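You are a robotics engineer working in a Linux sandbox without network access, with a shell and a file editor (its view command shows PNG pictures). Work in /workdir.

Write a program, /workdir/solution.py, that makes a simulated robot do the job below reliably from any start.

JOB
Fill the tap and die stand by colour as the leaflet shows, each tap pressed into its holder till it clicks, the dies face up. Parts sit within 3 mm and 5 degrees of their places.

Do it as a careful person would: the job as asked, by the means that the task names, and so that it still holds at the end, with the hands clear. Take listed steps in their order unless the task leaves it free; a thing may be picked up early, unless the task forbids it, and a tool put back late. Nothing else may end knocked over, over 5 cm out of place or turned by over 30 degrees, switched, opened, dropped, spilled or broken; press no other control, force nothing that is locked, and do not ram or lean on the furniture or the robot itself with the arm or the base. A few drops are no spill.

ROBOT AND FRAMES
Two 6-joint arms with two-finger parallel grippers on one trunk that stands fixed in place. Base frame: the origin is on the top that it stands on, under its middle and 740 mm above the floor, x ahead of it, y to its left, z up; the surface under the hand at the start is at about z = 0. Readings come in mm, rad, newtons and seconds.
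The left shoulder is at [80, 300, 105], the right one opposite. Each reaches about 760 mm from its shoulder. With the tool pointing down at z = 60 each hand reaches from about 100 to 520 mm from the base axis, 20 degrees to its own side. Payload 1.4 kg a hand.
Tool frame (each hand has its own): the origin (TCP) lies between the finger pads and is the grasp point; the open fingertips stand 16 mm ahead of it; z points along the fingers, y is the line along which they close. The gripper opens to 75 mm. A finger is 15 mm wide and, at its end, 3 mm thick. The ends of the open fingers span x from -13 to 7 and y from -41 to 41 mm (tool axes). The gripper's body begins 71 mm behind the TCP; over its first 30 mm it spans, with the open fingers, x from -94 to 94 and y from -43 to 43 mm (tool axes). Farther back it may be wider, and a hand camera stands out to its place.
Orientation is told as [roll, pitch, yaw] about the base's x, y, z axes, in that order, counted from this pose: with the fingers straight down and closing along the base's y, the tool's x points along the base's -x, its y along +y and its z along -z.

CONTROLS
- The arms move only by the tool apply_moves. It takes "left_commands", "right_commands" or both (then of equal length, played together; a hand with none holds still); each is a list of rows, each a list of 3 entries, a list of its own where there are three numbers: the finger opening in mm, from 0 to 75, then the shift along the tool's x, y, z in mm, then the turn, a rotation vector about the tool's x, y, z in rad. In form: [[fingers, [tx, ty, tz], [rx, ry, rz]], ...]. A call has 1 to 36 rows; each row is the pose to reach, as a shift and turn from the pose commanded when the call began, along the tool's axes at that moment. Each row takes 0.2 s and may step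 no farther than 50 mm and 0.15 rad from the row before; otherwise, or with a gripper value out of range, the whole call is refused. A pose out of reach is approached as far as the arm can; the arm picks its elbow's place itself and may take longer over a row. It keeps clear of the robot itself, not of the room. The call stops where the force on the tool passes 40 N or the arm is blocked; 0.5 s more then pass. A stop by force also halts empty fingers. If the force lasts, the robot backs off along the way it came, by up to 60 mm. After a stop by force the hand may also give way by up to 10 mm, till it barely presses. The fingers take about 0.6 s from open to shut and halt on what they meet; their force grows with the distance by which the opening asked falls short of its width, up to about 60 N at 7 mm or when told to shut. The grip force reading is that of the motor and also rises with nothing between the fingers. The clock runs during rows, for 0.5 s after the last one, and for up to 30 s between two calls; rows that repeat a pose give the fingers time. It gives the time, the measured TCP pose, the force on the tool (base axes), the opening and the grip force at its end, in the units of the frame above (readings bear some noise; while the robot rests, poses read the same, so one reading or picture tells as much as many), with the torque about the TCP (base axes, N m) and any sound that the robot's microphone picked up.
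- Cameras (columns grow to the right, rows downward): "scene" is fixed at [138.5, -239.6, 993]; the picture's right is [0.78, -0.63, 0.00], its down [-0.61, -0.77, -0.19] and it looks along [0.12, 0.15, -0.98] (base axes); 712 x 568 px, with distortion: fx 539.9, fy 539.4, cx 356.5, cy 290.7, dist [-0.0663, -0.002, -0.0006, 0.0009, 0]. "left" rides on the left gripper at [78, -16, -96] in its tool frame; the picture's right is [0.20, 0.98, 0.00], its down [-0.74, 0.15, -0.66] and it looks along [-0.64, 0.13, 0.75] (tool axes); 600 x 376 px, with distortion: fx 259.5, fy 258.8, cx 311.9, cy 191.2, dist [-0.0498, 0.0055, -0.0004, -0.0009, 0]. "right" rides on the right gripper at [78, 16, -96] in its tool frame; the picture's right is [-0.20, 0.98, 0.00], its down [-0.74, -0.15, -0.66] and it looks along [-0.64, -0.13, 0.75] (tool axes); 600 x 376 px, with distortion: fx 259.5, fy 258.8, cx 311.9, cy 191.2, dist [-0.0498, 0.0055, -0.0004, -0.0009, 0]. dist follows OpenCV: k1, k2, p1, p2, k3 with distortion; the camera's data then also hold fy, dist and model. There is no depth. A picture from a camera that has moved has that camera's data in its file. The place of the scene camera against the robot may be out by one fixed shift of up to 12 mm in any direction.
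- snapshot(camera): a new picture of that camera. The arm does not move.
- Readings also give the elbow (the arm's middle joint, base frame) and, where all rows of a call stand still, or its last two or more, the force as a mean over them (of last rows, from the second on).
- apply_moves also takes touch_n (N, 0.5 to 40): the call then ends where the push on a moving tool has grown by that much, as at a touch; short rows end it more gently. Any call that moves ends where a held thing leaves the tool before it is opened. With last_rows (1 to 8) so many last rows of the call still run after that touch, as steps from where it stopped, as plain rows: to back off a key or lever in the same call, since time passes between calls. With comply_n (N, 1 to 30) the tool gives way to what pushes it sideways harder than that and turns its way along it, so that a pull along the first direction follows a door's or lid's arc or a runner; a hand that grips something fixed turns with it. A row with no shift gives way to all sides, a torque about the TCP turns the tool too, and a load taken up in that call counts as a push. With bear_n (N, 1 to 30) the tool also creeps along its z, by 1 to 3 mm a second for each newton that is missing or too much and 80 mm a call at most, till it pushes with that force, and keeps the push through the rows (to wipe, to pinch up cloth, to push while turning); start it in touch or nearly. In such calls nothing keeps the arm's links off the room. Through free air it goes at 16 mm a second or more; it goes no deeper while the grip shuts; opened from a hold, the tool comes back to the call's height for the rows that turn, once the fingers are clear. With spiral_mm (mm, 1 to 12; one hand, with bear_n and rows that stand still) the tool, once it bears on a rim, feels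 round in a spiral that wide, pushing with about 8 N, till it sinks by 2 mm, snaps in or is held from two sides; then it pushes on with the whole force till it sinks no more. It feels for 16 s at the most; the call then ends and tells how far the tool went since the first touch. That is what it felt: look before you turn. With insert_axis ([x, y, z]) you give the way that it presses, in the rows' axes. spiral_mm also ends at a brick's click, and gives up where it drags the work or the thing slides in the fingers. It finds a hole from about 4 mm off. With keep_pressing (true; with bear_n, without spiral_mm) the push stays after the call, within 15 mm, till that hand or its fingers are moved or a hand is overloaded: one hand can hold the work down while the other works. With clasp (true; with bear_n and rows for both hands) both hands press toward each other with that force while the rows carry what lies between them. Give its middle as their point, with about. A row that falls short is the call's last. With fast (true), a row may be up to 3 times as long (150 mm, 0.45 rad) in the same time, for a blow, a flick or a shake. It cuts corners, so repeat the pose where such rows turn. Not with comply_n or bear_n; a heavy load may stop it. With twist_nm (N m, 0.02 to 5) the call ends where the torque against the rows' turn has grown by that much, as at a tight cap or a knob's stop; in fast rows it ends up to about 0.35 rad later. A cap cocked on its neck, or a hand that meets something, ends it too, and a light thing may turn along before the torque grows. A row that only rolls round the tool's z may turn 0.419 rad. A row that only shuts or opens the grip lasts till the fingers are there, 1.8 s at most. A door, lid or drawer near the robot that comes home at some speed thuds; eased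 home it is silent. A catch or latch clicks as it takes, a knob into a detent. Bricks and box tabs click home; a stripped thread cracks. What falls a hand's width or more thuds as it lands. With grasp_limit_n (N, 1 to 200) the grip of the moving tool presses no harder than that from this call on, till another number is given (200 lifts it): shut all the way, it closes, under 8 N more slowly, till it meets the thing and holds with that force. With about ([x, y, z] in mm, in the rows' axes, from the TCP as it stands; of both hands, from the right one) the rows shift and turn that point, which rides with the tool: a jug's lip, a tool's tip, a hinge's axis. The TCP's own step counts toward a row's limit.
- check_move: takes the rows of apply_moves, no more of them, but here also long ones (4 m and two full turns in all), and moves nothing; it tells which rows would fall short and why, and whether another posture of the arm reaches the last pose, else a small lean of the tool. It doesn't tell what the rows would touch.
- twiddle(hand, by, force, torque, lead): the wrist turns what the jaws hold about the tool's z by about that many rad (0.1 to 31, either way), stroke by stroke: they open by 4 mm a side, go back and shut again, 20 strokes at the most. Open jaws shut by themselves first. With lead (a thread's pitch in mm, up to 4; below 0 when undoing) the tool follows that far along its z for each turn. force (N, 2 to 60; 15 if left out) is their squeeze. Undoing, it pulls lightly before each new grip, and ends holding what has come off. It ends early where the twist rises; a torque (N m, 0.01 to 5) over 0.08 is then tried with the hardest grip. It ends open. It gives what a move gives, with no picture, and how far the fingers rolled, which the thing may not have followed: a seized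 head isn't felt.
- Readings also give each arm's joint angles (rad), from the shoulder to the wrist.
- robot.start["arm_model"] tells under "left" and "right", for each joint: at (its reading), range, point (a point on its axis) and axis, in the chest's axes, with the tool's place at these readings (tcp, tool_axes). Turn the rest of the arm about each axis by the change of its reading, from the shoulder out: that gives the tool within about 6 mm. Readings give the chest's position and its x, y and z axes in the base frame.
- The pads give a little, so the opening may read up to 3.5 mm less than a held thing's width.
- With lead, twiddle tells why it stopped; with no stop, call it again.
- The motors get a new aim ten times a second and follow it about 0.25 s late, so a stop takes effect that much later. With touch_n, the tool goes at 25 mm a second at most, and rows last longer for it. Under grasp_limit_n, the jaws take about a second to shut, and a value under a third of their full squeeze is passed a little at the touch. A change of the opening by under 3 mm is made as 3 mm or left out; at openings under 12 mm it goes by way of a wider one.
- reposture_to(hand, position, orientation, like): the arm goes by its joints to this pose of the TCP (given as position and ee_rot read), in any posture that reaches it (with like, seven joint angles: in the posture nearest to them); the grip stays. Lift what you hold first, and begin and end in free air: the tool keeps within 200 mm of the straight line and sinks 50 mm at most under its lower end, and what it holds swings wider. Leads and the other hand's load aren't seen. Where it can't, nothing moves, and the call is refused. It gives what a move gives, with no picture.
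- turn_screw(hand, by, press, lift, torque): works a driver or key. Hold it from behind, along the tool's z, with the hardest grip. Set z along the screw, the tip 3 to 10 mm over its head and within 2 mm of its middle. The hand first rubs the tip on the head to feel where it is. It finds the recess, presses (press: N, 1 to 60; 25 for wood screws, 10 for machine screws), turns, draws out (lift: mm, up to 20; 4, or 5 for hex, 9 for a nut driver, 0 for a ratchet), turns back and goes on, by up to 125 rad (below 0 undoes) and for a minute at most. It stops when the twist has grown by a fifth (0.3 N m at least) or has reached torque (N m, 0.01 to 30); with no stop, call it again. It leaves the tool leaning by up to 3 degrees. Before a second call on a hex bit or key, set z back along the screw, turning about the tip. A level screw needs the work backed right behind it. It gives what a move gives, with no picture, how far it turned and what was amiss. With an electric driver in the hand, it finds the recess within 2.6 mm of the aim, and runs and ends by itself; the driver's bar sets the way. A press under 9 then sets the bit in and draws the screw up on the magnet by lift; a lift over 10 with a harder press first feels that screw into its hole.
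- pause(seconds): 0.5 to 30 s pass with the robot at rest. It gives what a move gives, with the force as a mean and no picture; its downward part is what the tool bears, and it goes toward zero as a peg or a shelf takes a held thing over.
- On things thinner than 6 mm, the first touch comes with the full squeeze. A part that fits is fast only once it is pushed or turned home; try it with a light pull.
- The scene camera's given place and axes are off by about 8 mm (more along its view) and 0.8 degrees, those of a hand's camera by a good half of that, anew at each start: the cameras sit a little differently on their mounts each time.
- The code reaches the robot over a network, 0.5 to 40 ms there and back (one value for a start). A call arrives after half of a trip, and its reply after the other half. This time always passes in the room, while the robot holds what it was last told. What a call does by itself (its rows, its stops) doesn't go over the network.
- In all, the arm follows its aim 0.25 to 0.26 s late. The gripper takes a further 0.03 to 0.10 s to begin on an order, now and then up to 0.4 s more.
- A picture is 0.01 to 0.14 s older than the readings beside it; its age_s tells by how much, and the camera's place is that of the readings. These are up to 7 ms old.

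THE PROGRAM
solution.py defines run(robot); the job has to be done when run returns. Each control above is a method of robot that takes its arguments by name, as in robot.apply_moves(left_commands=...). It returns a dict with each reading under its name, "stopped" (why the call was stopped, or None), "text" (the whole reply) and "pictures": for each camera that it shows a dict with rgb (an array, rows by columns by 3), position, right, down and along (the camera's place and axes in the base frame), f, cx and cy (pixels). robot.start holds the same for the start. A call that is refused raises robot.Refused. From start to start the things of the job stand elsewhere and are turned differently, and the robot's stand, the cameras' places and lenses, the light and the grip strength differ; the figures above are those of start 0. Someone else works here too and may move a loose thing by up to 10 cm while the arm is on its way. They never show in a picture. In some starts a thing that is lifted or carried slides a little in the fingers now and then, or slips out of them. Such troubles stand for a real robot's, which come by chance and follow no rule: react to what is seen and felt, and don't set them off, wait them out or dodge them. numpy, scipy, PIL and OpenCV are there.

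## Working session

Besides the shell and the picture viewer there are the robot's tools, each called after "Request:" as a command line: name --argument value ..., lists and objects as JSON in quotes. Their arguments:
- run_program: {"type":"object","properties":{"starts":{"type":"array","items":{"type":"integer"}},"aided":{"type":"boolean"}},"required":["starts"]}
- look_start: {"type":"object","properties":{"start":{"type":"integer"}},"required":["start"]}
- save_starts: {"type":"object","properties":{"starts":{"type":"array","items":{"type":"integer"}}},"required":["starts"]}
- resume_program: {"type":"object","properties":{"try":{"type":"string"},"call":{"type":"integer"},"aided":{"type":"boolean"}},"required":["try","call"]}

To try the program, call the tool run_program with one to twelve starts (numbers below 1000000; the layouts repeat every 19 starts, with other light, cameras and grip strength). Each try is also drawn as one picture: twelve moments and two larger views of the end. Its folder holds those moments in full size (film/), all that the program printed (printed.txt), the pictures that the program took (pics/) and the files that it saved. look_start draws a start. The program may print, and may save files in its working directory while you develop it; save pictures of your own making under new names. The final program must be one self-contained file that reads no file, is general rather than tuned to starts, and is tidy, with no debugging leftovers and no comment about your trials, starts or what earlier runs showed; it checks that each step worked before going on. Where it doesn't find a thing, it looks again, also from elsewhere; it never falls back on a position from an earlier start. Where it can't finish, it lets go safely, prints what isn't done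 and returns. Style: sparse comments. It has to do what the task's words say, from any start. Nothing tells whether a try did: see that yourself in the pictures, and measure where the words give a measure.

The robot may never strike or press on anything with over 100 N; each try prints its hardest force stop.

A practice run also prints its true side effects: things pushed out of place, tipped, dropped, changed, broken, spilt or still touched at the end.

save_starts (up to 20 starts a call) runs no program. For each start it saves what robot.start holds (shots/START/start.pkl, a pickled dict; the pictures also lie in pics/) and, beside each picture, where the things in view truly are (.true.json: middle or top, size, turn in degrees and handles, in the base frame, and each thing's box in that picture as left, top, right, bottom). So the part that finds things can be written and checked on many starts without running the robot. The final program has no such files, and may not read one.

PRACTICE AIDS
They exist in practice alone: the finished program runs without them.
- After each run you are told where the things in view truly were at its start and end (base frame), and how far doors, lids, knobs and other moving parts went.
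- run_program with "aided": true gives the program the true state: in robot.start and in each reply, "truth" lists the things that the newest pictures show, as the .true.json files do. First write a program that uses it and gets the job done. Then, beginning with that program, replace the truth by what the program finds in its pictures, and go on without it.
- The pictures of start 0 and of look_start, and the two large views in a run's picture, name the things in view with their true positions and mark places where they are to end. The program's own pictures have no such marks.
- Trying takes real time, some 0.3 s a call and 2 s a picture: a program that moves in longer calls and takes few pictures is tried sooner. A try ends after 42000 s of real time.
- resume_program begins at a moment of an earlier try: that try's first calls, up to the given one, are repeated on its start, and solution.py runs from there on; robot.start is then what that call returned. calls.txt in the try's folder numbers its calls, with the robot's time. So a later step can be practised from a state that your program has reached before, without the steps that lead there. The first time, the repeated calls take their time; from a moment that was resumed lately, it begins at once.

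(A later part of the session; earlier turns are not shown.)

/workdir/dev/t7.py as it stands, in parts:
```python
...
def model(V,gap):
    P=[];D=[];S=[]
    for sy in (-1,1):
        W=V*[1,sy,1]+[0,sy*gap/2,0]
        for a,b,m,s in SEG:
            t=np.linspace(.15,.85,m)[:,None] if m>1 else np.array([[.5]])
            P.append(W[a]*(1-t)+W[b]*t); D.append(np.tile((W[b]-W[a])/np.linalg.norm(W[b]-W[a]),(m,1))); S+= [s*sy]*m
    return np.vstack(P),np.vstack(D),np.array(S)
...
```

```bash
mkdir -p /workdir/src; cd /workdir/src; cat > a_geom.py <<'EOF'
import cv2
import numpy as np
from scipy.optimize import least_squares
from scipy.spatial.transform import Rotation

UP = np.array([0.0, 0.0, 1.0])
DOWN = np.diag([-1.0, 1.0, -1.0])
COLOURS = ("yellow", "red", "green", "blue")


# ---------------------------------------------------------------- geometry

def unit(v):
    return v / np.maximum(np.linalg.norm(v, axis=-1, keepdims=True), 1e-9)


def rot(v):
    return cv2.Rodrigues(np.asarray(v, float))[0]


def rotvec(R):
    return Rotation.from_matrix(R).as_rotvec()


def pose(R=None, p=(0, 0, 0)):
    T = np.eye(4)
    if R is not None:
        T[:3, :3] = R
    T[:3, 3] = p
    return T


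def inv(T):
    return pose(T[:3, :3].T, -T[:3, :3].T @ T[:3, 3])


def at(T, P):
    return np.asarray(P, float) @ T[:3, :3].T + T[:3, 3]


def shifted(T, d):
    return pose(T[:3, :3], T[:3, 3] + d)


def nudged(T, x):
    return T @ pose(rot(x[:3]), x[3:6])


def flat(x, y, z=0.0, yaw=0.0):
    return pose(rot(UP * yaw), (x, y, z))


def tool_rot(yaw, tilt):
    """Fingers closing level, leaning by tilt towards the heading yaw."""
    return rot(UP * yaw) @ rot([0, -tilt, 0]) @ DOWN


def turn_onto(a, b):
    c = np.cross(a, b)
    return rot(unit(c) * np.arctan2(np.linalg.norm(c), a @ b))


def angle(a, b):
    return np.degrees(np.arctan2(np.linalg.norm(np.cross(a, b)), a @ b))


def between(A, B, f):
    return pose(rot(rotvec(B[:3, :3] @ A[:3, :3].T) * f) @ A[:3, :3], A[:3, 3] * (1 - f) + B[:3, 3] * f)


def wrap(a):
    return (a + np.pi) % (2 * np.pi) - np.pi


JOINTS = [0, 1, 3, 4, 5, 6]


class Chain:
    """Kinematics of one arm, referred to its upright posture."""
    ZERO = np.array([0, 0, 0, 0, np.pi / 2, 0])

    def __init__(self, model, chest):
        self.limits = np.array(model["range"])[JOINTS]
        self.zero = np.array(model["at"])[JOINTS]
        self.point = np.array(model["point"])[JOINTS] + chest
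        self.axis = unit(np.array(model["axis"])[JOINTS])
        self.tool = pose(Rotation.from_matrix(np.array(model["tool_axes"]).T).as_matrix(), model["tcp"] + chest)
        tool, self.point, axis = self.links(self.ZERO)
        self.zero, self.axis, self.tool = self.ZERO, np.round(axis), pose(None, tool[:3, 3])
        self.base = self.point[0, :2].copy()
        self.point[:, 1] = self.tool[1, 3] = self.base[1]
        self.wrist = np.array([self.point[5, 0], self.base[1], self.point[4, 2]])

    def links(self, q):
        T, points, axes = np.eye(4), [], []
        for p, a, turn in zip(self.point, self.axis, q - self.zero):
            points.append(at(T, p))
            axes.append(T[:3, :3] @ a)
            R = rot(a * turn)
            T = T @ pose(R, p - R @ p)
        return T @ self.tool, np.array(points), np.array(axes)

    def fk(self, q):
        return self.links(q)[0]

    def jacobian(self, q, point=(0, 0, 0)):
        T, points, axes = self.links(q)
        return np.vstack([np.cross(axes, at(T, point) - points).T, axes.T])

    def ik(self, T):
        R, P = T[:3, :3], self.point
        W = T[:3, 3] - R @ (self.tool[:3, 3] - self.wrist)
        heading = np.arctan2(W[1] - self.base[1], W[0] - self.base[0])
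        R = rot(-UP * heading) @ R
        pitch = np.arctan2(R[0, 2], R[2, 2]) % (2 * np.pi)
        lean, roll = -np.arcsin(np.clip(R[1, 2], -1, 1)), np.arctan2(R[1, 0], R[1, 1])
        upper, fore, hand = (complex(d[2], d[0]) for d in (P[2] - P[1], P[3] - P[2], self.wrist - P[3]))
        goal = complex(W[2] - P[1, 2], np.hypot(*(W[:2] - self.base)) - P[1, 0] + P[0, 0]) - hand * np.exp(1j * pitch)
        c = (abs(goal) ** 2 - abs(upper) ** 2 - abs(fore) ** 2) / (2 * abs(upper) * abs(fore))
        if abs(c) > 1:
            return None
        elbow = np.arccos(c) - np.angle(fore / upper)
        shoulder = np.angle(goal / (upper + fore * np.exp(1j * elbow)))
        return self.ZERO + np.array([heading * self.axis[0, 2], shoulder, elbow, pitch - shoulder - elbow,
                                     lean * self.axis[4, 0], roll * self.axis[5, 2]])

    def margin(self, q):
        return -1.0 if q is None else min((q - self.limits[:, 0]).min(), (self.limits[:, 1] - q).min())

    def weight(self, q):
        """Rough gravity torque on each joint, N m."""
        T, points, axes = self.links(q)
        masses = ((1, 1.2, points[1:3].mean(0)), (2, 1.0, points[2:4].mean(0)), (3, 0.45, points[4]),
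                  (5, 0.9, at(T, (-35, 0, -100))))
        lever = np.array([sum(m * (p - points[j]) for last, m, p in masses if last >= j) for j in range(6)])
        return -9.81e-3 * (lever[:, 1] * axes[:, 0] - lever[:, 0] * axes[:, 1])
EOF
cat > ../dev/t9.py <<'EOF'
import sys; sys.path.insert(0,'/workdir/src')
from a_geom import *
import pickle
np.set_printoptions(precision=2,suppress=True,linewidth=160)
d=pickle.load(open('/workdir/shots/3/start.pkl','rb'))
for s in ('left','right'):
    k=Chain(d['arm_model'][s],np.array(d['chest position'])); print(k.point,k.axis.tolist(),k.tool[:3,3])
    q=np.array([.3,.5,1.2,1.,1.2,-.7]); print(k.ik(k.fk(q)),k.weight(q))
L=[l for l in pickle.load(open(f'../runs/004_start3/log.pkl','rb')) if l['kind']=='pic']
E=[]
for l in L:
    r=l['r']; q=np.array(r['right_joint angles'])[JOINTS]; F=k.fk(q)
    R=Rotation.from_euler('xyz',r['right_ee_rot']).as_matrix()@DOWN
    p=l['pic']; C=pose(np.c_[p['right'],p['down'],p['along']],p['position'])
    E.append(np.r_[r['right_position']-F[:3,3],rotvec(R@F[:3,:3].T)*1000,at(inv(C),r['right_position']),rotvec(R.T@C[:3,:3])*1000,rotvec(F[:3,:3].T@C[:3,:3])*1000])
print(np.mean(E,0),np.std(E,0),sep='\n')
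EOF
cd ../dev; python3 t9.py
```

```text
[[ 60.   300.    64.1 ]
 [ 80.   300.   105.  ]
 [ 79.96 300.   369.03]
 [ 19.95 300.   614.01]
 [-19.59 300.   688.02]
 [ 19.87 300.   723.32]] [[0.0, 0.0, -1.0], [0.0, 1.0, 0.0], [0.0, 1.0, -0.0], [0.0, 1.0, -0.0], [-1.0, 0.0, 0.0], [0.0, 0.0, -1.0]] [ 63.91 300.   854.31]
[ 0.3  0.5  1.2  1.   1.2 -0.7] [0.   8.97 5.31 0.76 0.15 0.  ]
[[  60.   -300.     64.1 ]
 [  80.   -300.    105.  ]
 [  79.94 -300.    369.01]
 [  19.92 -300.    614.03]
 [ -19.58 -300.    688.05]
 [  19.9  -300.    723.35]] [[0.0, 0.0, 1.0], [0.0, 1.0, 0.0], [0.0, 1.0, -0.0], [0.0, 1.0, -0.0], [1.0, -0.0, -0.0], [0.0, -0.0, 1.0]] [  63.91 -300.    854.35]
[ 0.3  0.5  1.2  1.   1.2 -0.7] [-0.    8.97  5.31  0.76  0.15  0.  ]
[  -0.04    0.04   -0.04    0.02    0.26    0.19   -0.36   -3.75  125.42 -515.41 -631.8  1689.12 -515.21 -631.54 1688.96]
[0.26 0.18 0.23 0.93 1.2  1.06 0.31 0.18 0.22 0.86 0.91 0.84 1.15 1.06 0.98]
```

```bash
cd /workdir/src; cat > ../dev/arm1.py <<'EOF'
import pickle
LOG=[]
class Arm:
    STICK = np.array([6, 13, 19, 16, 14, 19]) * 1e-3
    def __init__(self, robot, side):
        self.robot, self.side = robot, side
        self.chain = Chain(robot.start["arm_model"][side], np.array([0,0,105.]))
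        self.read(robot.start)
        self.lag = np.zeros(6); self.opening = 75.0
    def read(self, r):
        s=self.side
        q = np.array(r[s + "_joint angles"])[JOINTS]
        F = self.chain.fk(q)
        R = Rotation.from_euler("xyz", r[s + "_ee_rot"]).as_matrix() @ DOWN
        miss = np.r_[r[s + "_position"] - F[:3, 3], rotvec(R @ F[:3, :3].T)]
        w = 1 / np.array([0.15] * 3 + [8e-4] * 3)
        A = self.chain.jacobian(q) * w[:, None]
        self.q = q + np.linalg.solve(A.T @ A + np.eye(6) / 7e-4 ** 2, A.T @ (miss * w))
        self.r=r
    @property
    def T(self): return self.chain.fk(self.q)
    def send(self, aims, **kw):
        aim=self.q+self.lag
        path=[]
        last=self.chain.fk(aim)
        for q in aims:
            T=self.chain.fk(q)
            n=int(max(np.linalg.norm(T[:3,3]-last[:3,3])/48,np.linalg.norm(rotvec(T[:3,:3]@last[:3,:3].T))/0.14))+1
            path+=[between(last,T,(i+1)/n) for i in range(n)]; last=T
        C=self.chain.fk(aim)
        for i in range(0,len(path),36):
            D=[inv(C)@T for T in path[i:i+36]]
            r=self.robot.apply_moves(**{self.side+'_commands':[[self.opening,d[:3,3].tolist(),rotvec(d[:3,:3]).tolist()] for d in D]},**kw)
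            C=path[i:i+36][-1]
            if r['stopped'] or 'out of reach' in r['text']: print(r['text'])
        self.read(r); self.lag=aims[-1]-self.q
        LOG.append(dict(kind='move',side=self.side,q=self.q,lag=self.lag.copy(),r={k:v for k,v in r.items() if k not in('pictures','truth')}))
    def follow(self, qs, gain=1.0):
        q0=self.q; lag=self.lag.copy(); aims=[]; last=q0; way=np.zeros(6); turn=q0.copy()
        for q in qs:
            d=q-last; s=np.where(np.abs(d)>3e-4,np.sign(d),0)
            turn=np.where(s*way<0,last,turn); way=np.where(s!=0,s,way)
            new=np.where(s==0,lag,np.where(s*lag>gain*self.STICK*.5,s*np.clip(s*lag,gain*self.STICK,self.STICK),s*gain*self.STICK))
            lag=new
            aims.append(np.clip(q+lag,self.chain.limits[:,0]+.002,self.chain.limits[:,1]-.002)); last=np.where(s!=0,q,last)
        self.send(aims+aims[-1:])
        moved=(self.q-turn)*way>2e-3
        self.lag=np.where(moved,way*self.STICK,np.clip(self.lag,-self.STICK*1.3,self.STICK*1.3))
    def go(self,T,step=25,fine=0):
        A=self.T; dist=max(np.linalg.norm(T[:3,3]-A[:3,3])/step,np.linalg.norm(rotvec(T[:3,:3]@A[:3,:3].T))/0.1)
        n=int(dist*1.3)+2
        f=np.arange(1,n+1)/n; f=1-(1-f)**1.5
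        qs=[self.chain.ik(between(A,T,x)) for x in f]
        assert min(self.chain.margin(q) for q in qs)>0,(T,[self.chain.margin(q) for q in qs])
        self.follow(qs)
        E=[self.err(T)]
        for i in range(fine):
            self.follow([qs[-1]],.9); E.append(self.err(T))
        if fine: print(np.round(E,1).tolist())
    def err(self,T):
        A=self.T; return np.linalg.norm(A[:3,3]-T[:3,3]),np.linalg.norm(rotvec(T[:3,:3]@A[:3,:3].T))*1000
    def grip(self,g,**kw):
        self.opening=g; self.send([self.q+self.lag]*5,**kw)
    def snap(self,cam=None,tag=''):
        r=self.robot.snapshot(camera=cam or self.side)
        LOG.append(dict(kind='pic',tag=tag,side=cam or self.side,q=self.q,lag=self.lag.copy(),pic=r['pictures'][cam or self.side],truth=r.get('truth'),r={k:v for k,v in self.r.items() if k not in('pictures','truth')}))
def P(x,y,z,yaw,tilt): return pose(tool_rot(np.radians(yaw),np.radians(tilt)),(x,y,z))
EOF
cat > ../dev/e2.py <<'EOF'
def run(robot):
  try:
    np.set_printoptions(precision=1,suppress=True,linewidth=160)
    a=Arm(robot,'right'); b=Arm(robot,'left')
    for p in [(300,-280,150,0,5),(280,-200,150,10,10),(330,-150,160,0,15),(330,-130,160,-40,10),(360,-280,130,50,5),(250,-250,110,20,20),(330,-220,90,0,0),(380,-200,100,70,0),(380,-200,100,-30,0)]:
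        a.go(P(*p),fine=3); a.snap(tag='stand')
    for g in (55,35,15,75): a.grip(g); a.snap(tag='gap')
    a.go(P(300,-300,120,0,5))
    for p in [(330,-400,75,-20,0),(310,-390,70,-25,30),(430,-340,75,-5,20),(440,-340,70,-5,35),(300,-300,120,0,5),(200,-290,80,0,0),(200,-390,80,-40,0),(190,-370,70,-50,30),(200,-250,130,20,10),
              (250,-60,145,60,10),(300,-60,145,70,20),(370,-50,145,70,25),(430,-50,145,60,30),(300,-100,120,60,10),(330,-70,90,80,25),(400,-70,90,70,25),(330,-110,110,60,10),(230,-120,110,60,10),(235,-50,70,70,20),(200,-150,100,40,10)]:
        a.go(P(*p)); a.snap(tag='part')
    a.grip(0)
    for tilt in (0,25):
        a.go(P(220,-150,40,40,tilt),fine=2); a.snap(tag='press')
        a.go(P(220,-150,28,40,tilt))
        C=a.chain.fk(a.q+a.lag)
        for i in range(1,16):
            a.send([a.chain.ik(shifted(C,-UP*2.5*i))]*3)
            print(tilt,a.T[:3,3],a.lag*1000,a.r.get('right_mean force'),a.r['right_wrist_torque'])
            if i%5==0: a.snap(tag='press')
            if a.r['right_force'][2]>22: break
        a.go(P(220,-150,60,40,tilt))
    a.grip(75)
    a.go(P(260,-120,170,60,20))
    for p in [(300,280,150,0,5),(200,190,60,-40,0),(190,200,50,-40,25),(230,90,60,-50,0),(220,100,50,-50,25),(240,150,130,-40,10),(350,110,70,-40,10),(330,110,70,-60,25),(350,170,120,-30,10),(480,120,50,-25,25),(350,170,120,-30,10),(250,120,170,-70,25),(200,80,170,-60,45)]:
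        b.go(P(*p)); b.snap(tag='left')
    for g in (55,35,15,75): b.grip(g); b.snap(tag='gap')
    b.go(P(250,250,150,-10,10))
    for p in [(260,-120,170,0,20),(260,-120,170,90,20),(260,-120,170,130,0)]:
        a.go(P(*p)); a.snap('scene',tag='hand')
    b.go(P(230,130,150,-90,40))
    for p in [(230,-100,150,90,10),(230,-100,150,0,10),(230,-100,150,-30,10)]:
        a.go(P(*p)); b.snap(tag='hand'); LOG[-1]['other']=a.q
  finally:
    pickle.dump(LOG,open('log.pkl','wb'))
EOF
cat a_geom.py ../dev/arm1.py ../dev/e2.py > ../solution.py
```

```text
(no output)
```

Request:
run_program --starts '[41]' --aided true

```text
start 41: the program ran to its end; ended at 228 s after 182 calls; force stops 0; side effects: none; picture: runs/006_start41/film.png
truly, at the start (base frame, mm): yellow tap holder middle [211.0, -413.0, 23.0], turned -51.0 degrees; yellow banded die middle [512.0, 96.0, 6.0], turned -19.0 degrees; red tap holder middle [483.0, -348.0, 23.0], turned 45.0 degrees; red banded die middle [242.0, 71.0, 7.0], turned 180.0 degrees; green tap holder middle [202.0, -289.0, 23.0], turned 158.0 degrees; green banded die middle [366.0, 77.0, 9.0], turned 39.0 degrees; blue tap holder middle [349.0, -415.0, 23.0], turned -140.0 degrees; blue banded die middle [212.0, 182.0, 11.0], turned -172.0 degrees; yellow ringed tap middle [402.0, 6.0, 49.0], turned -90.0 degrees; red ringed tap middle [272.0, 6.0, 54.0], turned -90.0 degrees; green ringed tap middle [467.0, 6.0, 61.0], turned -90.0 degrees; blue ringed tap middle [337.0, 6.0, 64.0], turned -90.0 degrees; knurled nut middle [357.0, 338.0, 86.0], turned -90.0 degrees; pipe guide middle [357.0, 383.0, 77.0], turned -90.0 degrees; die head cover middle [357.0, 383.0, 71.0], turned -90.0 degrees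; chaser middle [381.0, 407.0, 45.0], turned 45.0 degrees
truly, at the end (base frame, mm): yellow tap holder middle [211.0, -413.0, 23.0], turned -51.0 degrees; yellow banded die middle [512.0, 96.0, 6.0], turned -19.0 degrees; red tap holder middle [483.0, -348.0, 23.0], turned 45.0 degrees; red banded die middle [242.0, 71.0, 7.0], turned 180.0 degrees; green tap holder middle [202.0, -289.0, 23.0], turned 158.0 degrees; green banded die middle [366.0, 77.0, 9.0], turned 39.0 degrees; blue tap holder middle [349.0, -415.0, 23.0], turned -140.0 degrees; blue banded die middle [212.0, 182.0, 11.0], turned -172.0 degrees; yellow ringed tap middle [402.0, 6.0, 49.0], turned -90.0 degrees; red ringed tap middle [272.0, 6.0, 54.0], turned -90.0 degrees; green ringed tap middle [467.0, 6.0, 61.0], turned -90.0 degrees; blue ringed tap middle [337.0, 6.0, 64.0], turned -90.0 degrees; scrap tray middle [357.0, 211.0, 15.0], turned -90.0 degrees; draining block middle [370.0, 6.0, 14.0], turned -90.0 degrees; knurled nut middle [357.0, 338.0, 86.0], turned -90.0 degrees; pipe guide middle [357.0, 383.0, 77.0], turned -90.0 degrees
 16.5] [ -0.5  32.   36.  -51.8  14.1  16.6] [-0.27, 1.45, 11.83] [-0.07, 0.06, 0.0]
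0 [ 220.4 -151.3   16.3] [ -0.5  37.6  40.2 -61.   14.1  16.6] [-0.26, 1.47, 13.6] [-0.03, 0.07, 0.06]
0 [ 220.5 -151.3   16.3] [ -0.3  43.   46.  -71.9  14.   16.7] [-0.1, 1.63, 16.23] [-0.1, 0.08, 0.06]
0 [ 220.5 -151.3   16.3] [ -0.5  48.4  51.3 -82.7  14.1  16.6] [-0.15, 0.78, 18.34] [-0.06, 0.09, 0.07]
0 [ 220.5 -151.2   16.1] [ -0.6  52.8  57.1 -93.5  14.2  16.5] [-0.07, 0.85, 21.35] [-0.05, 0.1, 0.05]
0 [ 220.5 -151.    15.9] [  -1.5   58.4   61.8 -103.3   13.9   16.2] [0.03, 0.93, 22.8] [-0.05, 0.1, 0.07]
[[1.6, 13.6], [1.7, 11.0], [1.9, 18.2]]
25 [ 217.1 -151.9   22.5] [ -7.2  11.9  19.7 -12.6 -14.  -19.1] [-0.09, -0.07, 1.45] [-0.08, 0.02, -0.07]
25 [ 217.9 -151.9   20. ] [ -5.    9.9  20.9 -11.9 -14.1 -19. ] [-0.1, 0.56, 1.37] [-0.03, 0.03, -0.05]
25 [ 217.4 -151.9   18.9] [ -6.5  14.9  23.9 -19.4 -14.3 -19.6] [-1.18, -0.62, 6.12] [-0.03, 0.06, -0.07]
25 [ 217.7 -152.    18.6] [ -5.2  19.   31.2 -31.1 -14.  -19.1] [-2.41, -1.35, 9.32] [-0.09, 0.07, -0.06]
25 [ 217.7 -152.1   18.5] [ -4.6  25.1  37.9 -43.6 -12.8 -14.4] [-3.01, -1.91, 13.24] [-0.07, 0.09, -0.06]
25 [ 217.8 -152.    18.4] [ -4.7  30.9  45.  -56.2 -12.7 -14.5] [-3.87, -2.8, 16.62] [-0.11, 0.12, -0.04]
25 [ 217.5 -151.8   18.3] [ -6.6  37.1  52.1 -69.7 -12.8 -14.4] [-4.64, -3.57, 18.81] [-0.08, 0.1, -0.04]
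25 [ 217.5 -152.1   17.6] [ -5.   41.7  57.7 -81.1 -12.6 -14.6] [-4.95, -3.47, 21.25] [-0.14, 0.09, -0.05]
25 [ 217.1 -152.4   16.6] [ -5.5  44.9  63.3 -93.4 -12.3 -14. ] [-5.56, -4.15, 22.43] [-0.13, 0.09, -0.01]
clock: 164.2
left_position: [200.1, 195.3, 57.0]
left_ee_rot: [0.017, -0.153, -0.717]
left_force: [0.7, -1.7, 0.8]
left_wrist_torque: [0.07, 0.0, 0.04]
left_finger_gap: 75.0
left_gripper_force: 0.0
left_joint angles: [0.663, -0.328, 0.0, 2.354, 0.962, 1.58, -0.054]
left_elbow: [9.0, 339.8, 355.0]
left hand out of reach, approached as far as the arm can: row 3 (row 3: the arm would meet the robot's body; short by 5.0 mm and 0.105 rad)
right_position: [260.7, -118.9, 170.8]
right_ee_rot: [0.0, -0.346, 1.058]
right_force: [-1.1, -0.8, -1.7]
right_wrist_torque: [0.01, -0.06, -0.07]
right_finger_gap: 75.0
right_gripper_force: 0.1
right_joint angles: [0.716, -0.134, 0.0, 1.765, 1.185, 1.457, -0.323]
right_elbow: [47.9, -309.9, 367.0]
left joints allow a turn about the tool's z of: [2.094, -2.269]
chest position: [-0.0, 0.0, 105.1]
chest axes: [[1.0, 0.0, 0.0], [0.0, 1.0, 0.0], [0.0, 0.0, 1.0]]
```

```bash
cd /workdir/dev; head -24 ../runs/006_start41/printed.txt; cat > t10.py <<'EOF'
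import pickle,numpy as np,cv2
L=[l for l in pickle.load(open('../runs/006_start41/log.pkl','rb')) if l['kind']=='pic']
print([(i,l['tag']) for i,l in enumerate(L) if i==0 or L[i-1]['tag']!=l['tag']])
P=[l['pic']['rgb'][::-1,::-1] for l in L if l['tag']=='part']
sel=[1,3,7,9,11,14,15,18,12]
cv2.imwrite('../tmp/a.png',np.vstack([np.hstack([P[j] for j in sel[i:i+3]]) for i in (0,3,6)])[:,:,::-1])
EOF
python3 t10.py
```

```text
[[4.0, 16.3], [1.4, 5.8], [1.2, 9.9], [2.2, 6.7]]
[[1.0, 12.1], [0.3, 11.1], [1.1, 4.6], [0.7, 3.9]]
[[1.4, 7.5], [0.3, 3.9], [1.2, 9.9], [2.4, 9.3]]
[[2.7, 6.7], [1.5, 8.7], [1.5, 11.8], [2.1, 12.6]]
[[2.8, 17.3], [1.1, 7.4], [2.1, 5.6], [1.5, 7.5]]
[[2.5, 14.3], [1.1, 7.5], [0.6, 3.6], [0.3, 6.7]]
[[2.6, 5.2], [1.6, 8.3], [0.4, 8.1], [0.6, 4.7]]
[[1.5, 6.5], [2.4, 5.8], [0.6, 5.1], [2.2, 8.0]]
[[6.8, 21.3], [2.7, 10.2], [1.3, 12.4], [2.0, 6.7]]
[[1.7, 9.4], [0.4, 8.9], [1.6, 7.6]]
0 [ 220.1 -150.    25.4] [ -6.   12.8  18.1 -13.1  14.4  18.4] [-0.14, 0.48, 1.49] [0.0, 0.04, 0.01]
0 [ 220.6 -150.5   22.7] [ -3.4  12.9  17.  -11.8  13.4  17.8] [-0.07, 0.35, 1.19] [0.02, 0.05, 0.02]
0 [ 221.2 -150.8   20.9] [ -0.7  13.8  19.2 -14.8  13.6  18.5] [-0.21, 0.34, 1.41] [-0.02, 0.03, 0.01]
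0 [ 221.1 -151.    18.2] [ -0.3  14.1  17.9 -14.2  13.4  18.7] [-0.41, 0.4, 1.21] [0.0, 0.05, 0.01]
0 [ 220.5 -151.4   16.9] [ -0.7  18.5  18.5 -19.9  13.7  18.5] [-0.32, 1.39, 4.27] [-0.05, 0.03, 0.05]
0 [ 220.4 -151.3   16.6] [ -1.2  22.   24.6 -30.4  13.6  17.1] [-0.21, 0.81, 7.6] [-0.03, 0.06, 0.04]
0 [ 220.4 -151.3   16.6] [ -1.2  27.   30.3 -41.1  13.6  17.1] [-0.24, 0.66, 9.97] [-0.03, 0.06, 0.07]
0 [ 220.5 -151.3   16.5] [ -0.5  32.   36.  -51.8  14.1  16.6] [-0.27, 1.45, 11.83] [-0.07, 0.06, 0.0]
0 [ 220.4 -151.3   16.3] [ -0.5  37.6  40.2 -61.   14.1  16.6] [-0.26, 1.47, 13.6] [-0.03, 0.07, 0.06]
0 [ 220.5 -151.3   16.3] [ -0.3  43.   46.  -71.9  14.   16.7] [-0.1, 1.63, 16.23] [-0.1, 0.08, 0.06]
0 [ 220.5 -151.3   16.3] [ -0.5  48.4  51.3 -82.7  14.1  16.6] [-0.15, 0.78, 18.34] [-0.06, 0.09, 0.07]
0 [ 220.5 -151.2   16.1] [ -0.6  52.8  57.1 -93.5  14.2  16.5] [-0.07, 0.85, 21.35] [-0.05, 0.1, 0.05]
0 [ 220.5 -151.    15.9] [  -1.5   58.4   61.8 -103.3   13.9   16.2] [0.03, 0.93, 22.8] [-0.05, 0.1, 0.07]
[[1.6, 13.6], [1.7, 11.0], [1.9, 18.2]]
[(0, 'stand'), (9, 'gap'), (13, 'part'), (33, 'press'), (38, 'left'), (51, 'gap'), (55, 'hand')]
```

View /workdir/tmp/a.png

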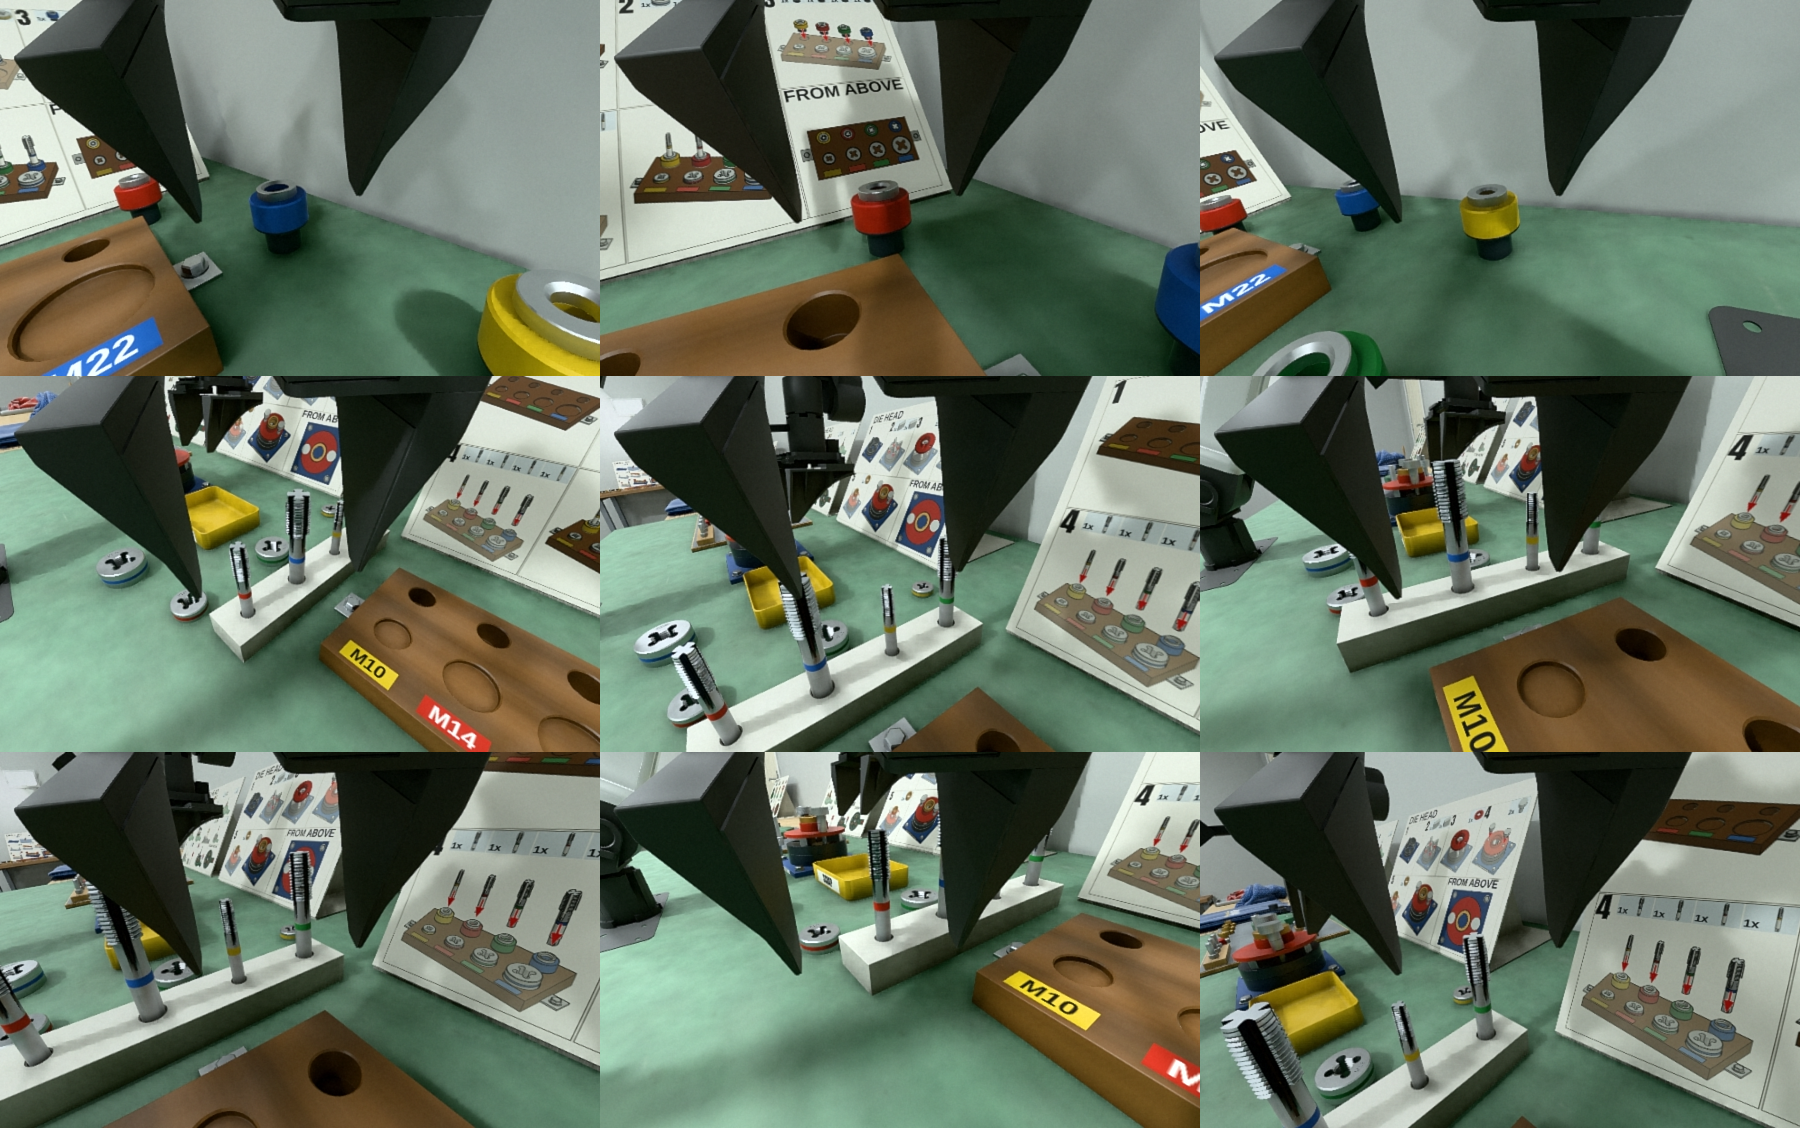

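```bash
cd /workdir/src; cat > ../dev/e3.py <<'EOF'
def run(robot):
  try:
    np.set_printoptions(precision=0,suppress=True,linewidth=160)
    a=Arm(robot,'right')
    a.go(P(300,-230,120,10,15))
    c=a.q+a.lag; q0=a.q.copy()
    s=np.array([1,1,-1,1,1,1.])
    def show(t): print(t,(a.q-q0)*1000,a.lag*1000)
    for sg in (1,-1):
        for i in range(14):
            c=c+sg*s*a.STICK*.25; a.send([c]); show('st')
    for i in range(3):
        a.read(robot.pause(seconds=2)); a.lag=c-a.q; show('pause')
    for n in (1,1,1,1,4,4,4,4):
        sg=-sg; d=sg*s*a.STICK*1.9
        a.send([c+d*(i+1)/n for i in range(n)]); c=c+d; show(f'jump{n}')
    for k in range(6):
        sg=-sg; d=sg*s*np.array([.05,.06,.06,.06,.06,.06])*(1 if k%2 else 1.2)
        f=1-(1-np.arange(1,11)/10)**2
        a.send([c+d*x for x in f]); c=c+d; show('slow')
    for k in range(8):
        c=c+np.random.default_rng(k).normal(0,.03,6)
        a.send([c+s*a.STICK*(-1)**i*m for i,m in enumerate([1.8,1.6,1.4,1.3,1.2,1.1,1.0,.9,.8,.7,.6,0]) for _ in range(2)]); show('dither')
  finally:
    pickle.dump(LOG,open('log.pkl','wb'))
EOF
cat a_geom.py ../dev/arm1.py ../dev/e3.py > ../solution.py
```

```text
(no output)
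```

Request:
run_program --starts '[5]'

```text
start 5: the program ran to its end; ended at 97 s after 54 calls; force stops 0; side effects: none; picture: runs/007_start5/film.png
truly, at the start (base frame, mm): yellow tap holder middle [261.0, -342.0, 23.0], turned -32.0 degrees; yellow banded die middle [344.0, 129.0, 6.0], turned 179.0 degrees; red tap holder middle [534.0, -350.0, 23.0], turned -96.0 degrees; red banded die middle [242.0, 164.0, 7.0], turned -47.0 degrees; green tap holder middle [204.0, -206.0, 23.0], turned -134.0 degrees; green banded die middle [443.0, 147.0, 9.0], turned -93.0 degrees; blue tap holder middle [449.0, -358.0, 23.0], turned 75.0 degrees; blue banded die middle [126.0, 177.0, 11.0], turned -51.0 degrees; yellow ringed tap middle [400.0, 66.0, 49.0], turned -91.0 degrees; red ringed tap middle [270.0, 68.0, 54.0], turned -91.0 degrees; green ringed tap middle [465.0, 65.0, 61.0], turned -91.0 degrees; blue ringed tap middle [335.0, 67.0, 64.0], turned -91.0 degrees; knurled nut middle [357.0, 388.0, 86.0], turned -90.0 degrees; scrap tray middle [357.0, 261.0, 15.0], turned -90.0 degrees; chaser middle [333.0, 409.0, 45.0], turned -135.0 degrees; pipe guide middle [357.0, 433.0, 77.0], turned -90.0 degrees
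truly, at the end (base frame, mm): yellow tap holder middle [261.0, -342.0, 23.0], turned -32.0 degrees; yellow banded die middle [344.0, 129.0, 6.0], turned 179.0 degrees; red tap holder middle [534.0, -350.0, 23.0], turned -96.0 degrees; red banded die middle [242.0, 164.0, 7.0], turned -47.0 degrees; green tap holder middle [204.0, -206.0, 23.0], turned -134.0 degrees; green banded die middle [443.0, 147.0, 9.0], turned -93.0 degrees; blue tap holder middle [449.0, -358.0, 23.0], turned 75.0 degrees; blue banded die middle [126.0, 177.0, 11.0], turned -51.0 degrees; yellow ringed tap middle [400.0, 66.0, 49.0], turned -91.0 degrees; red ringed tap middle [270.0, 68.0, 54.0], turned -91.0 degrees; green ringed tap middle [465.0, 65.0, 61.0], turned -91.0 degrees; blue ringed tap middle [335.0, 67.0, 64.0], turned -91.0 degrees; knurled nut middle [357.0, 388.0, 86.0], turned -90.0 degrees; scrap tray middle [357.0, 261.0, 15.0], turned -90.0 degrees; chaser middle [333.0, 409.0, 45.0], turned -135.0 degrees; pipe guide middle [357.0, 433.0, 77.0], turned -90.0 degrees
-17.  10.   5.  14.]
st [ 19.  16. -28.  28.  54.  67.] [  5.  10. -10.   4.   2.   9.]
st [ 20.  16. -28.  28.  54.  65.] [ 2.  6. -5. -0. -1.  6.]
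st [ 17.  16. -28.  27.  52.  65.] [ 4.  3. -1. -3. -3.  2.]
st [ 16.  15. -27.  27.  51.  63.] [ 3.  1.  3. -7. -5. -2.]
st [ 16.  15. -27.  27.  51.  63.] [  2.  -2.   8. -11.  -9.  -6.]
st [ 15.  15. -28.  26.  50.  61.] [  2.  -5.  13. -14. -11.  -9.]
st [ 16.  15. -28.  25.  49.  60.] [ -1.  -8.  18. -17. -14. -12.]
st [ 16.  14. -24.  21.  49.  60.] [ -2. -11.  20. -17. -18. -17.]
st [ 14.  12. -18.  17.  44.  51.] [ -2. -12.  18. -17. -16. -13.]
st [ 14.   8. -14.  14.  43.  47.] [ -4. -11.  19. -18. -18. -13.]
st [14.  4. -5.  8. 43. 45.] [ -5. -11.  15. -16. -22. -17.]
st [14.  4. -5.  5. 38. 40.] [ -6. -14.  19. -17. -20. -17.]
st [13.  2. -0.  2. 33. 36.] [ -7. -15.  19. -18. -19. -17.]
pause [13.  1.  2. -0. 32. 35.] [ -7. -14.  17. -16. -18. -16.]
pause [12.  1.  3.  0. 32. 34.] [ -6. -14.  16. -16. -18. -15.]
pause [12.  1.  3.  0. 32. 33.] [ -6. -14.  16. -16. -18. -14.]
jump1 [17.  2.  2.  4. 35. 40.] [  0.   9. -19.  11.   5.  15.]
jump1 [10. -2.  2. -1. 32. 31.] [ -4. -11.  17. -15. -18. -12.]
jump1 [15. -2.  2. -2. 35. 33.] [  2.  14. -19.  16.   5.  22.]
jump1 [ 7. -2.  5. -5. 29. 25.] [ -1. -11.  14. -11. -15.  -6.]
jump4 [12. -2.  6.  2. 32. 29.] [  5.  14. -23.  13.   9.  26.]
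jump4 [ 8. -2.  5.  2. 29. 28.] [ -2. -11.  14. -18. -15.  -9.]
jump4 [13. -0. -7.  5. 32. 35.] [  5.  12. -10.   9.   9.  20.]
jump4 [ 7. -3. 10. -5. 28. 31.] [ -1. -10.   9. -11. -14. -12.]
slow [ 58.  42. -37.  43.  72.  70.] [  8.  17. -16.  13.  14.  21.]
slow [ 25.  14. -11.   9.  46.  46.] [ -9. -15.  18. -13. -20. -15.]
slow [ 69.  54. -51.  58.  84.  86.] [  7.  17. -14.  10.  14.  17.]
slow [ 38.  27. -23.  22.  60.  63.] [-12. -16.  18. -14. -22. -20.]
slow [ 78.  63. -58.  68.  96.  93.] [  8.  20. -19.  12.  14.  22.]
slow [ 48.  34. -35.  35.  74.  72.] [-12. -11.  18. -15. -24. -17.]
dither [43. 15. -2. 28. 43. 63.] [-4.  4.  4. -5. -9.  3.]
dither [ 51.  40.  11. -13.  65.  75.] [-1.  4.  1. -3. -4.  5.]
dither [ 55.  26.   2. -92. 120. 110.] [ 1.  2. -2.  3. -4.  3.]
dither [ 117.  -51.   14. -110.  105.  105.] [-0.  3. -2.  3. -4.  2.]
dither [101. -60.  65. -85.  60. 107.] [-4.  6. -3. -2. -8.  0.]
dither [ 71. -95.  53. -73.  90. 108.] [ 2.  1.  2. -1. -3.  2.]
dither [104. -41. -20. -80. 121. 145.] [ 1.  1. -2.  2. -4.  6.]
dither [ 104.  -36.  -28. -105.  108.  115.] [ 1.  4. -2.  0. -5.  6.]
```

```bash
cd /workdir; cat runs/007*/printed.txt | head -42
```

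```text
st [ 0.  0. -0. -0.  4.  4.] [  7. -10.  14. -12.  13.  20.]
st [ 3.  0. -0. -0.  8. 11.] [ 6. -7. 10. -8. 13. 17.]
st [ 4.  0.  0.  0. 14. 16.] [ 7. -3.  5. -4. 11. 18.]
st [ 6.  0.  0.  0. 17. 19.] [ 6. -0. -0. -0. 11. 19.]
st [ 8.  0.  0.  0. 22. 23.] [ 6.  3. -5.  4. 10. 20.]
st [ 8.  0.  0.  0. 24. 26.] [  7.   6. -10.   8.  11.  22.]
st [ 8.  1. -0. -0. 24. 26.] [  9.   9. -14.  12.  15.  26.]
st [14.  1. -2.  6. 34. 35.] [  4.  12. -17.  10.   8.  22.]
st [14.  1. -3.  7. 33. 39.] [  6.  15. -20.  13.  13.  23.]
st [ 14.   4. -13.  13.  33.  42.] [  7.  15. -15.  11.  16.  24.]
st [ 15.   6. -14.  16.  40.  47.] [  7.  16. -19.  12.  12.  24.]
st [ 15.   8. -18.  21.  43.  54.] [  9.  18. -20.  11.  13.  22.]
st [ 17.  14. -26.  25.  47.  56.] [  9.  15. -17.  11.  12.  25.]
st [ 19.  16. -26.  26.  54.  65.] [  8.  17. -21.  14.   9.  21.]
st [ 19.  16. -26.  26.  54.  67.] [  7.  13. -17.  10.   5.  14.]
st [ 19.  16. -28.  28.  54.  67.] [  5.  10. -10.   4.   2.   9.]
st [ 20.  16. -28.  28.  54.  65.] [ 2.  6. -5. -0. -1.  6.]
st [ 17.  16. -28.  27.  52.  65.] [ 4.  3. -1. -3. -3.  2.]
st [ 16.  15. -27.  27.  51.  63.] [ 3.  1.  3. -7. -5. -2.]
st [ 16.  15. -27.  27.  51.  63.] [  2.  -2.   8. -11.  -9.  -6.]
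st [ 15.  15. -28.  26.  50.  61.] [  2.  -5.  13. -14. -11.  -9.]
st [ 16.  15. -28.  25.  49.  60.] [ -1.  -8.  18. -17. -14. -12.]
st [ 16.  14. -24.  21.  49.  60.] [ -2. -11.  20. -17. -18. -17.]
st [ 14.  12. -18.  17.  44.  51.] [ -2. -12.  18. -17. -16. -13.]
st [ 14.   8. -14.  14.  43.  47.] [ -4. -11.  19. -18. -18. -13.]
st [14.  4. -5.  8. 43. 45.] [ -5. -11.  15. -16. -22. -17.]
st [14.  4. -5.  5. 38. 40.] [ -6. -14.  19. -17. -20. -17.]
st [13.  2. -0.  2. 33. 36.] [ -7. -15.  19. -18. -19. -17.]
pause [13.  1.  2. -0. 32. 35.] [ -7. -14.  17. -16. -18. -16.]
pause [12.  1.  3.  0. 32. 34.] [ -6. -14.  16. -16. -18. -15.]
pause [12.  1.  3.  0. 32. 33.] [ -6. -14.  16. -16. -18. -14.]
jump1 [17.  2.  2.  4. 35. 40.] [  0.   9. -19.  11.   5.  15.]
jump1 [10. -2.  2. -1. 32. 31.] [ -4. -11.  17. -15. -18. -12.]
jump1 [15. -2.  2. -2. 35. 33.] [  2.  14. -19.  16.   5.  22.]
jump1 [ 7. -2.  5. -5. 29. 25.] [ -1. -11.  14. -11. -15.  -6.]
jump4 [12. -2.  6.  2. 32. 29.] [  5.  14. -23.  13.   9.  26.]
jump4 [ 8. -2.  5.  2. 29. 28.] [ -2. -11.  14. -18. -15.  -9.]
jump4 [13. -0. -7.  5. 32. 35.] [  5.  12. -10.   9.   9.  20.]
jump4 [ 7. -3. 10. -5. 28. 31.] [ -1. -10.   9. -11. -14. -12.]
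slow [ 58.  42. -37.  43.  72.  70.] [  8.  17. -16.  13.  14.  21.]
slow [ 25.  14. -11.   9.  46.  46.] [ -9. -15.  18. -13. -20. -15.]
slow [ 69.  54. -51.  58.  84.  86.] [  7.  17. -14.  10.  14.  17.]
```

```bash
cd /workdir/dev; cat > t10.py <<'EOF'
import pickle,numpy as np,cv2
L=[l for l in pickle.load(open('../runs/006_start41/log.pkl','rb')) if l['kind']=='pic']
def crop(i,x,y,w=130,h=110,s=4):
    im=L[i]['pic']['rgb'][::-1,::-1]
    x=int(np.clip(x-w//2,0,600-w));y=int(np.clip(y-h//2,0,376-h))
    return cv2.resize(im[y:y+h,x:x+w],None,fx=s,fy=s,interpolation=cv2.INTER_CUBIC)
def find(i,name):
    t=[t for t in L[i]['truth'] if t['name']==name][0]
    p=L[i]['pic']; X=np.array(t['centre'])-p['position']; z=X@p['along']
    return 599-(p['cx']+p['f']*(X@p['right'])/z),375-(p['cy']+p['f']*(X@p['down'])/z)
S=[(13,'blue tap holder'),(16,'red tap holder'),(18,'green tap holder'),(20,'yellow tap holder'),(39,'blue banded die'),(42,'red banded die'),(44,'green banded die'),(47,'yellow banded die'),(31,'red ringed tap')]
ims=[crop(i,*find(i,n)) for i,n in S]
cv2.imwrite('../tmp/a.png',np.vstack([np.hstack(ims[i:i+3]) for i in (0,3,6)])[:,:,::-1])
H=[l['pic']['rgb'] for l in L if l['tag']=='hand']
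cv2.imwrite('../tmp/b.png',np.vstack([np.hstack([cv2.resize(h[60:340,200:500],(600,560),interpolation=cv2.INTER_CUBIC) for h in H[:3]]),np.hstack([h[::-1,::-1] for h in H[3:]])])[:,:,::-1])
EOF
python3 t10.py
```

```text
(no output)
```

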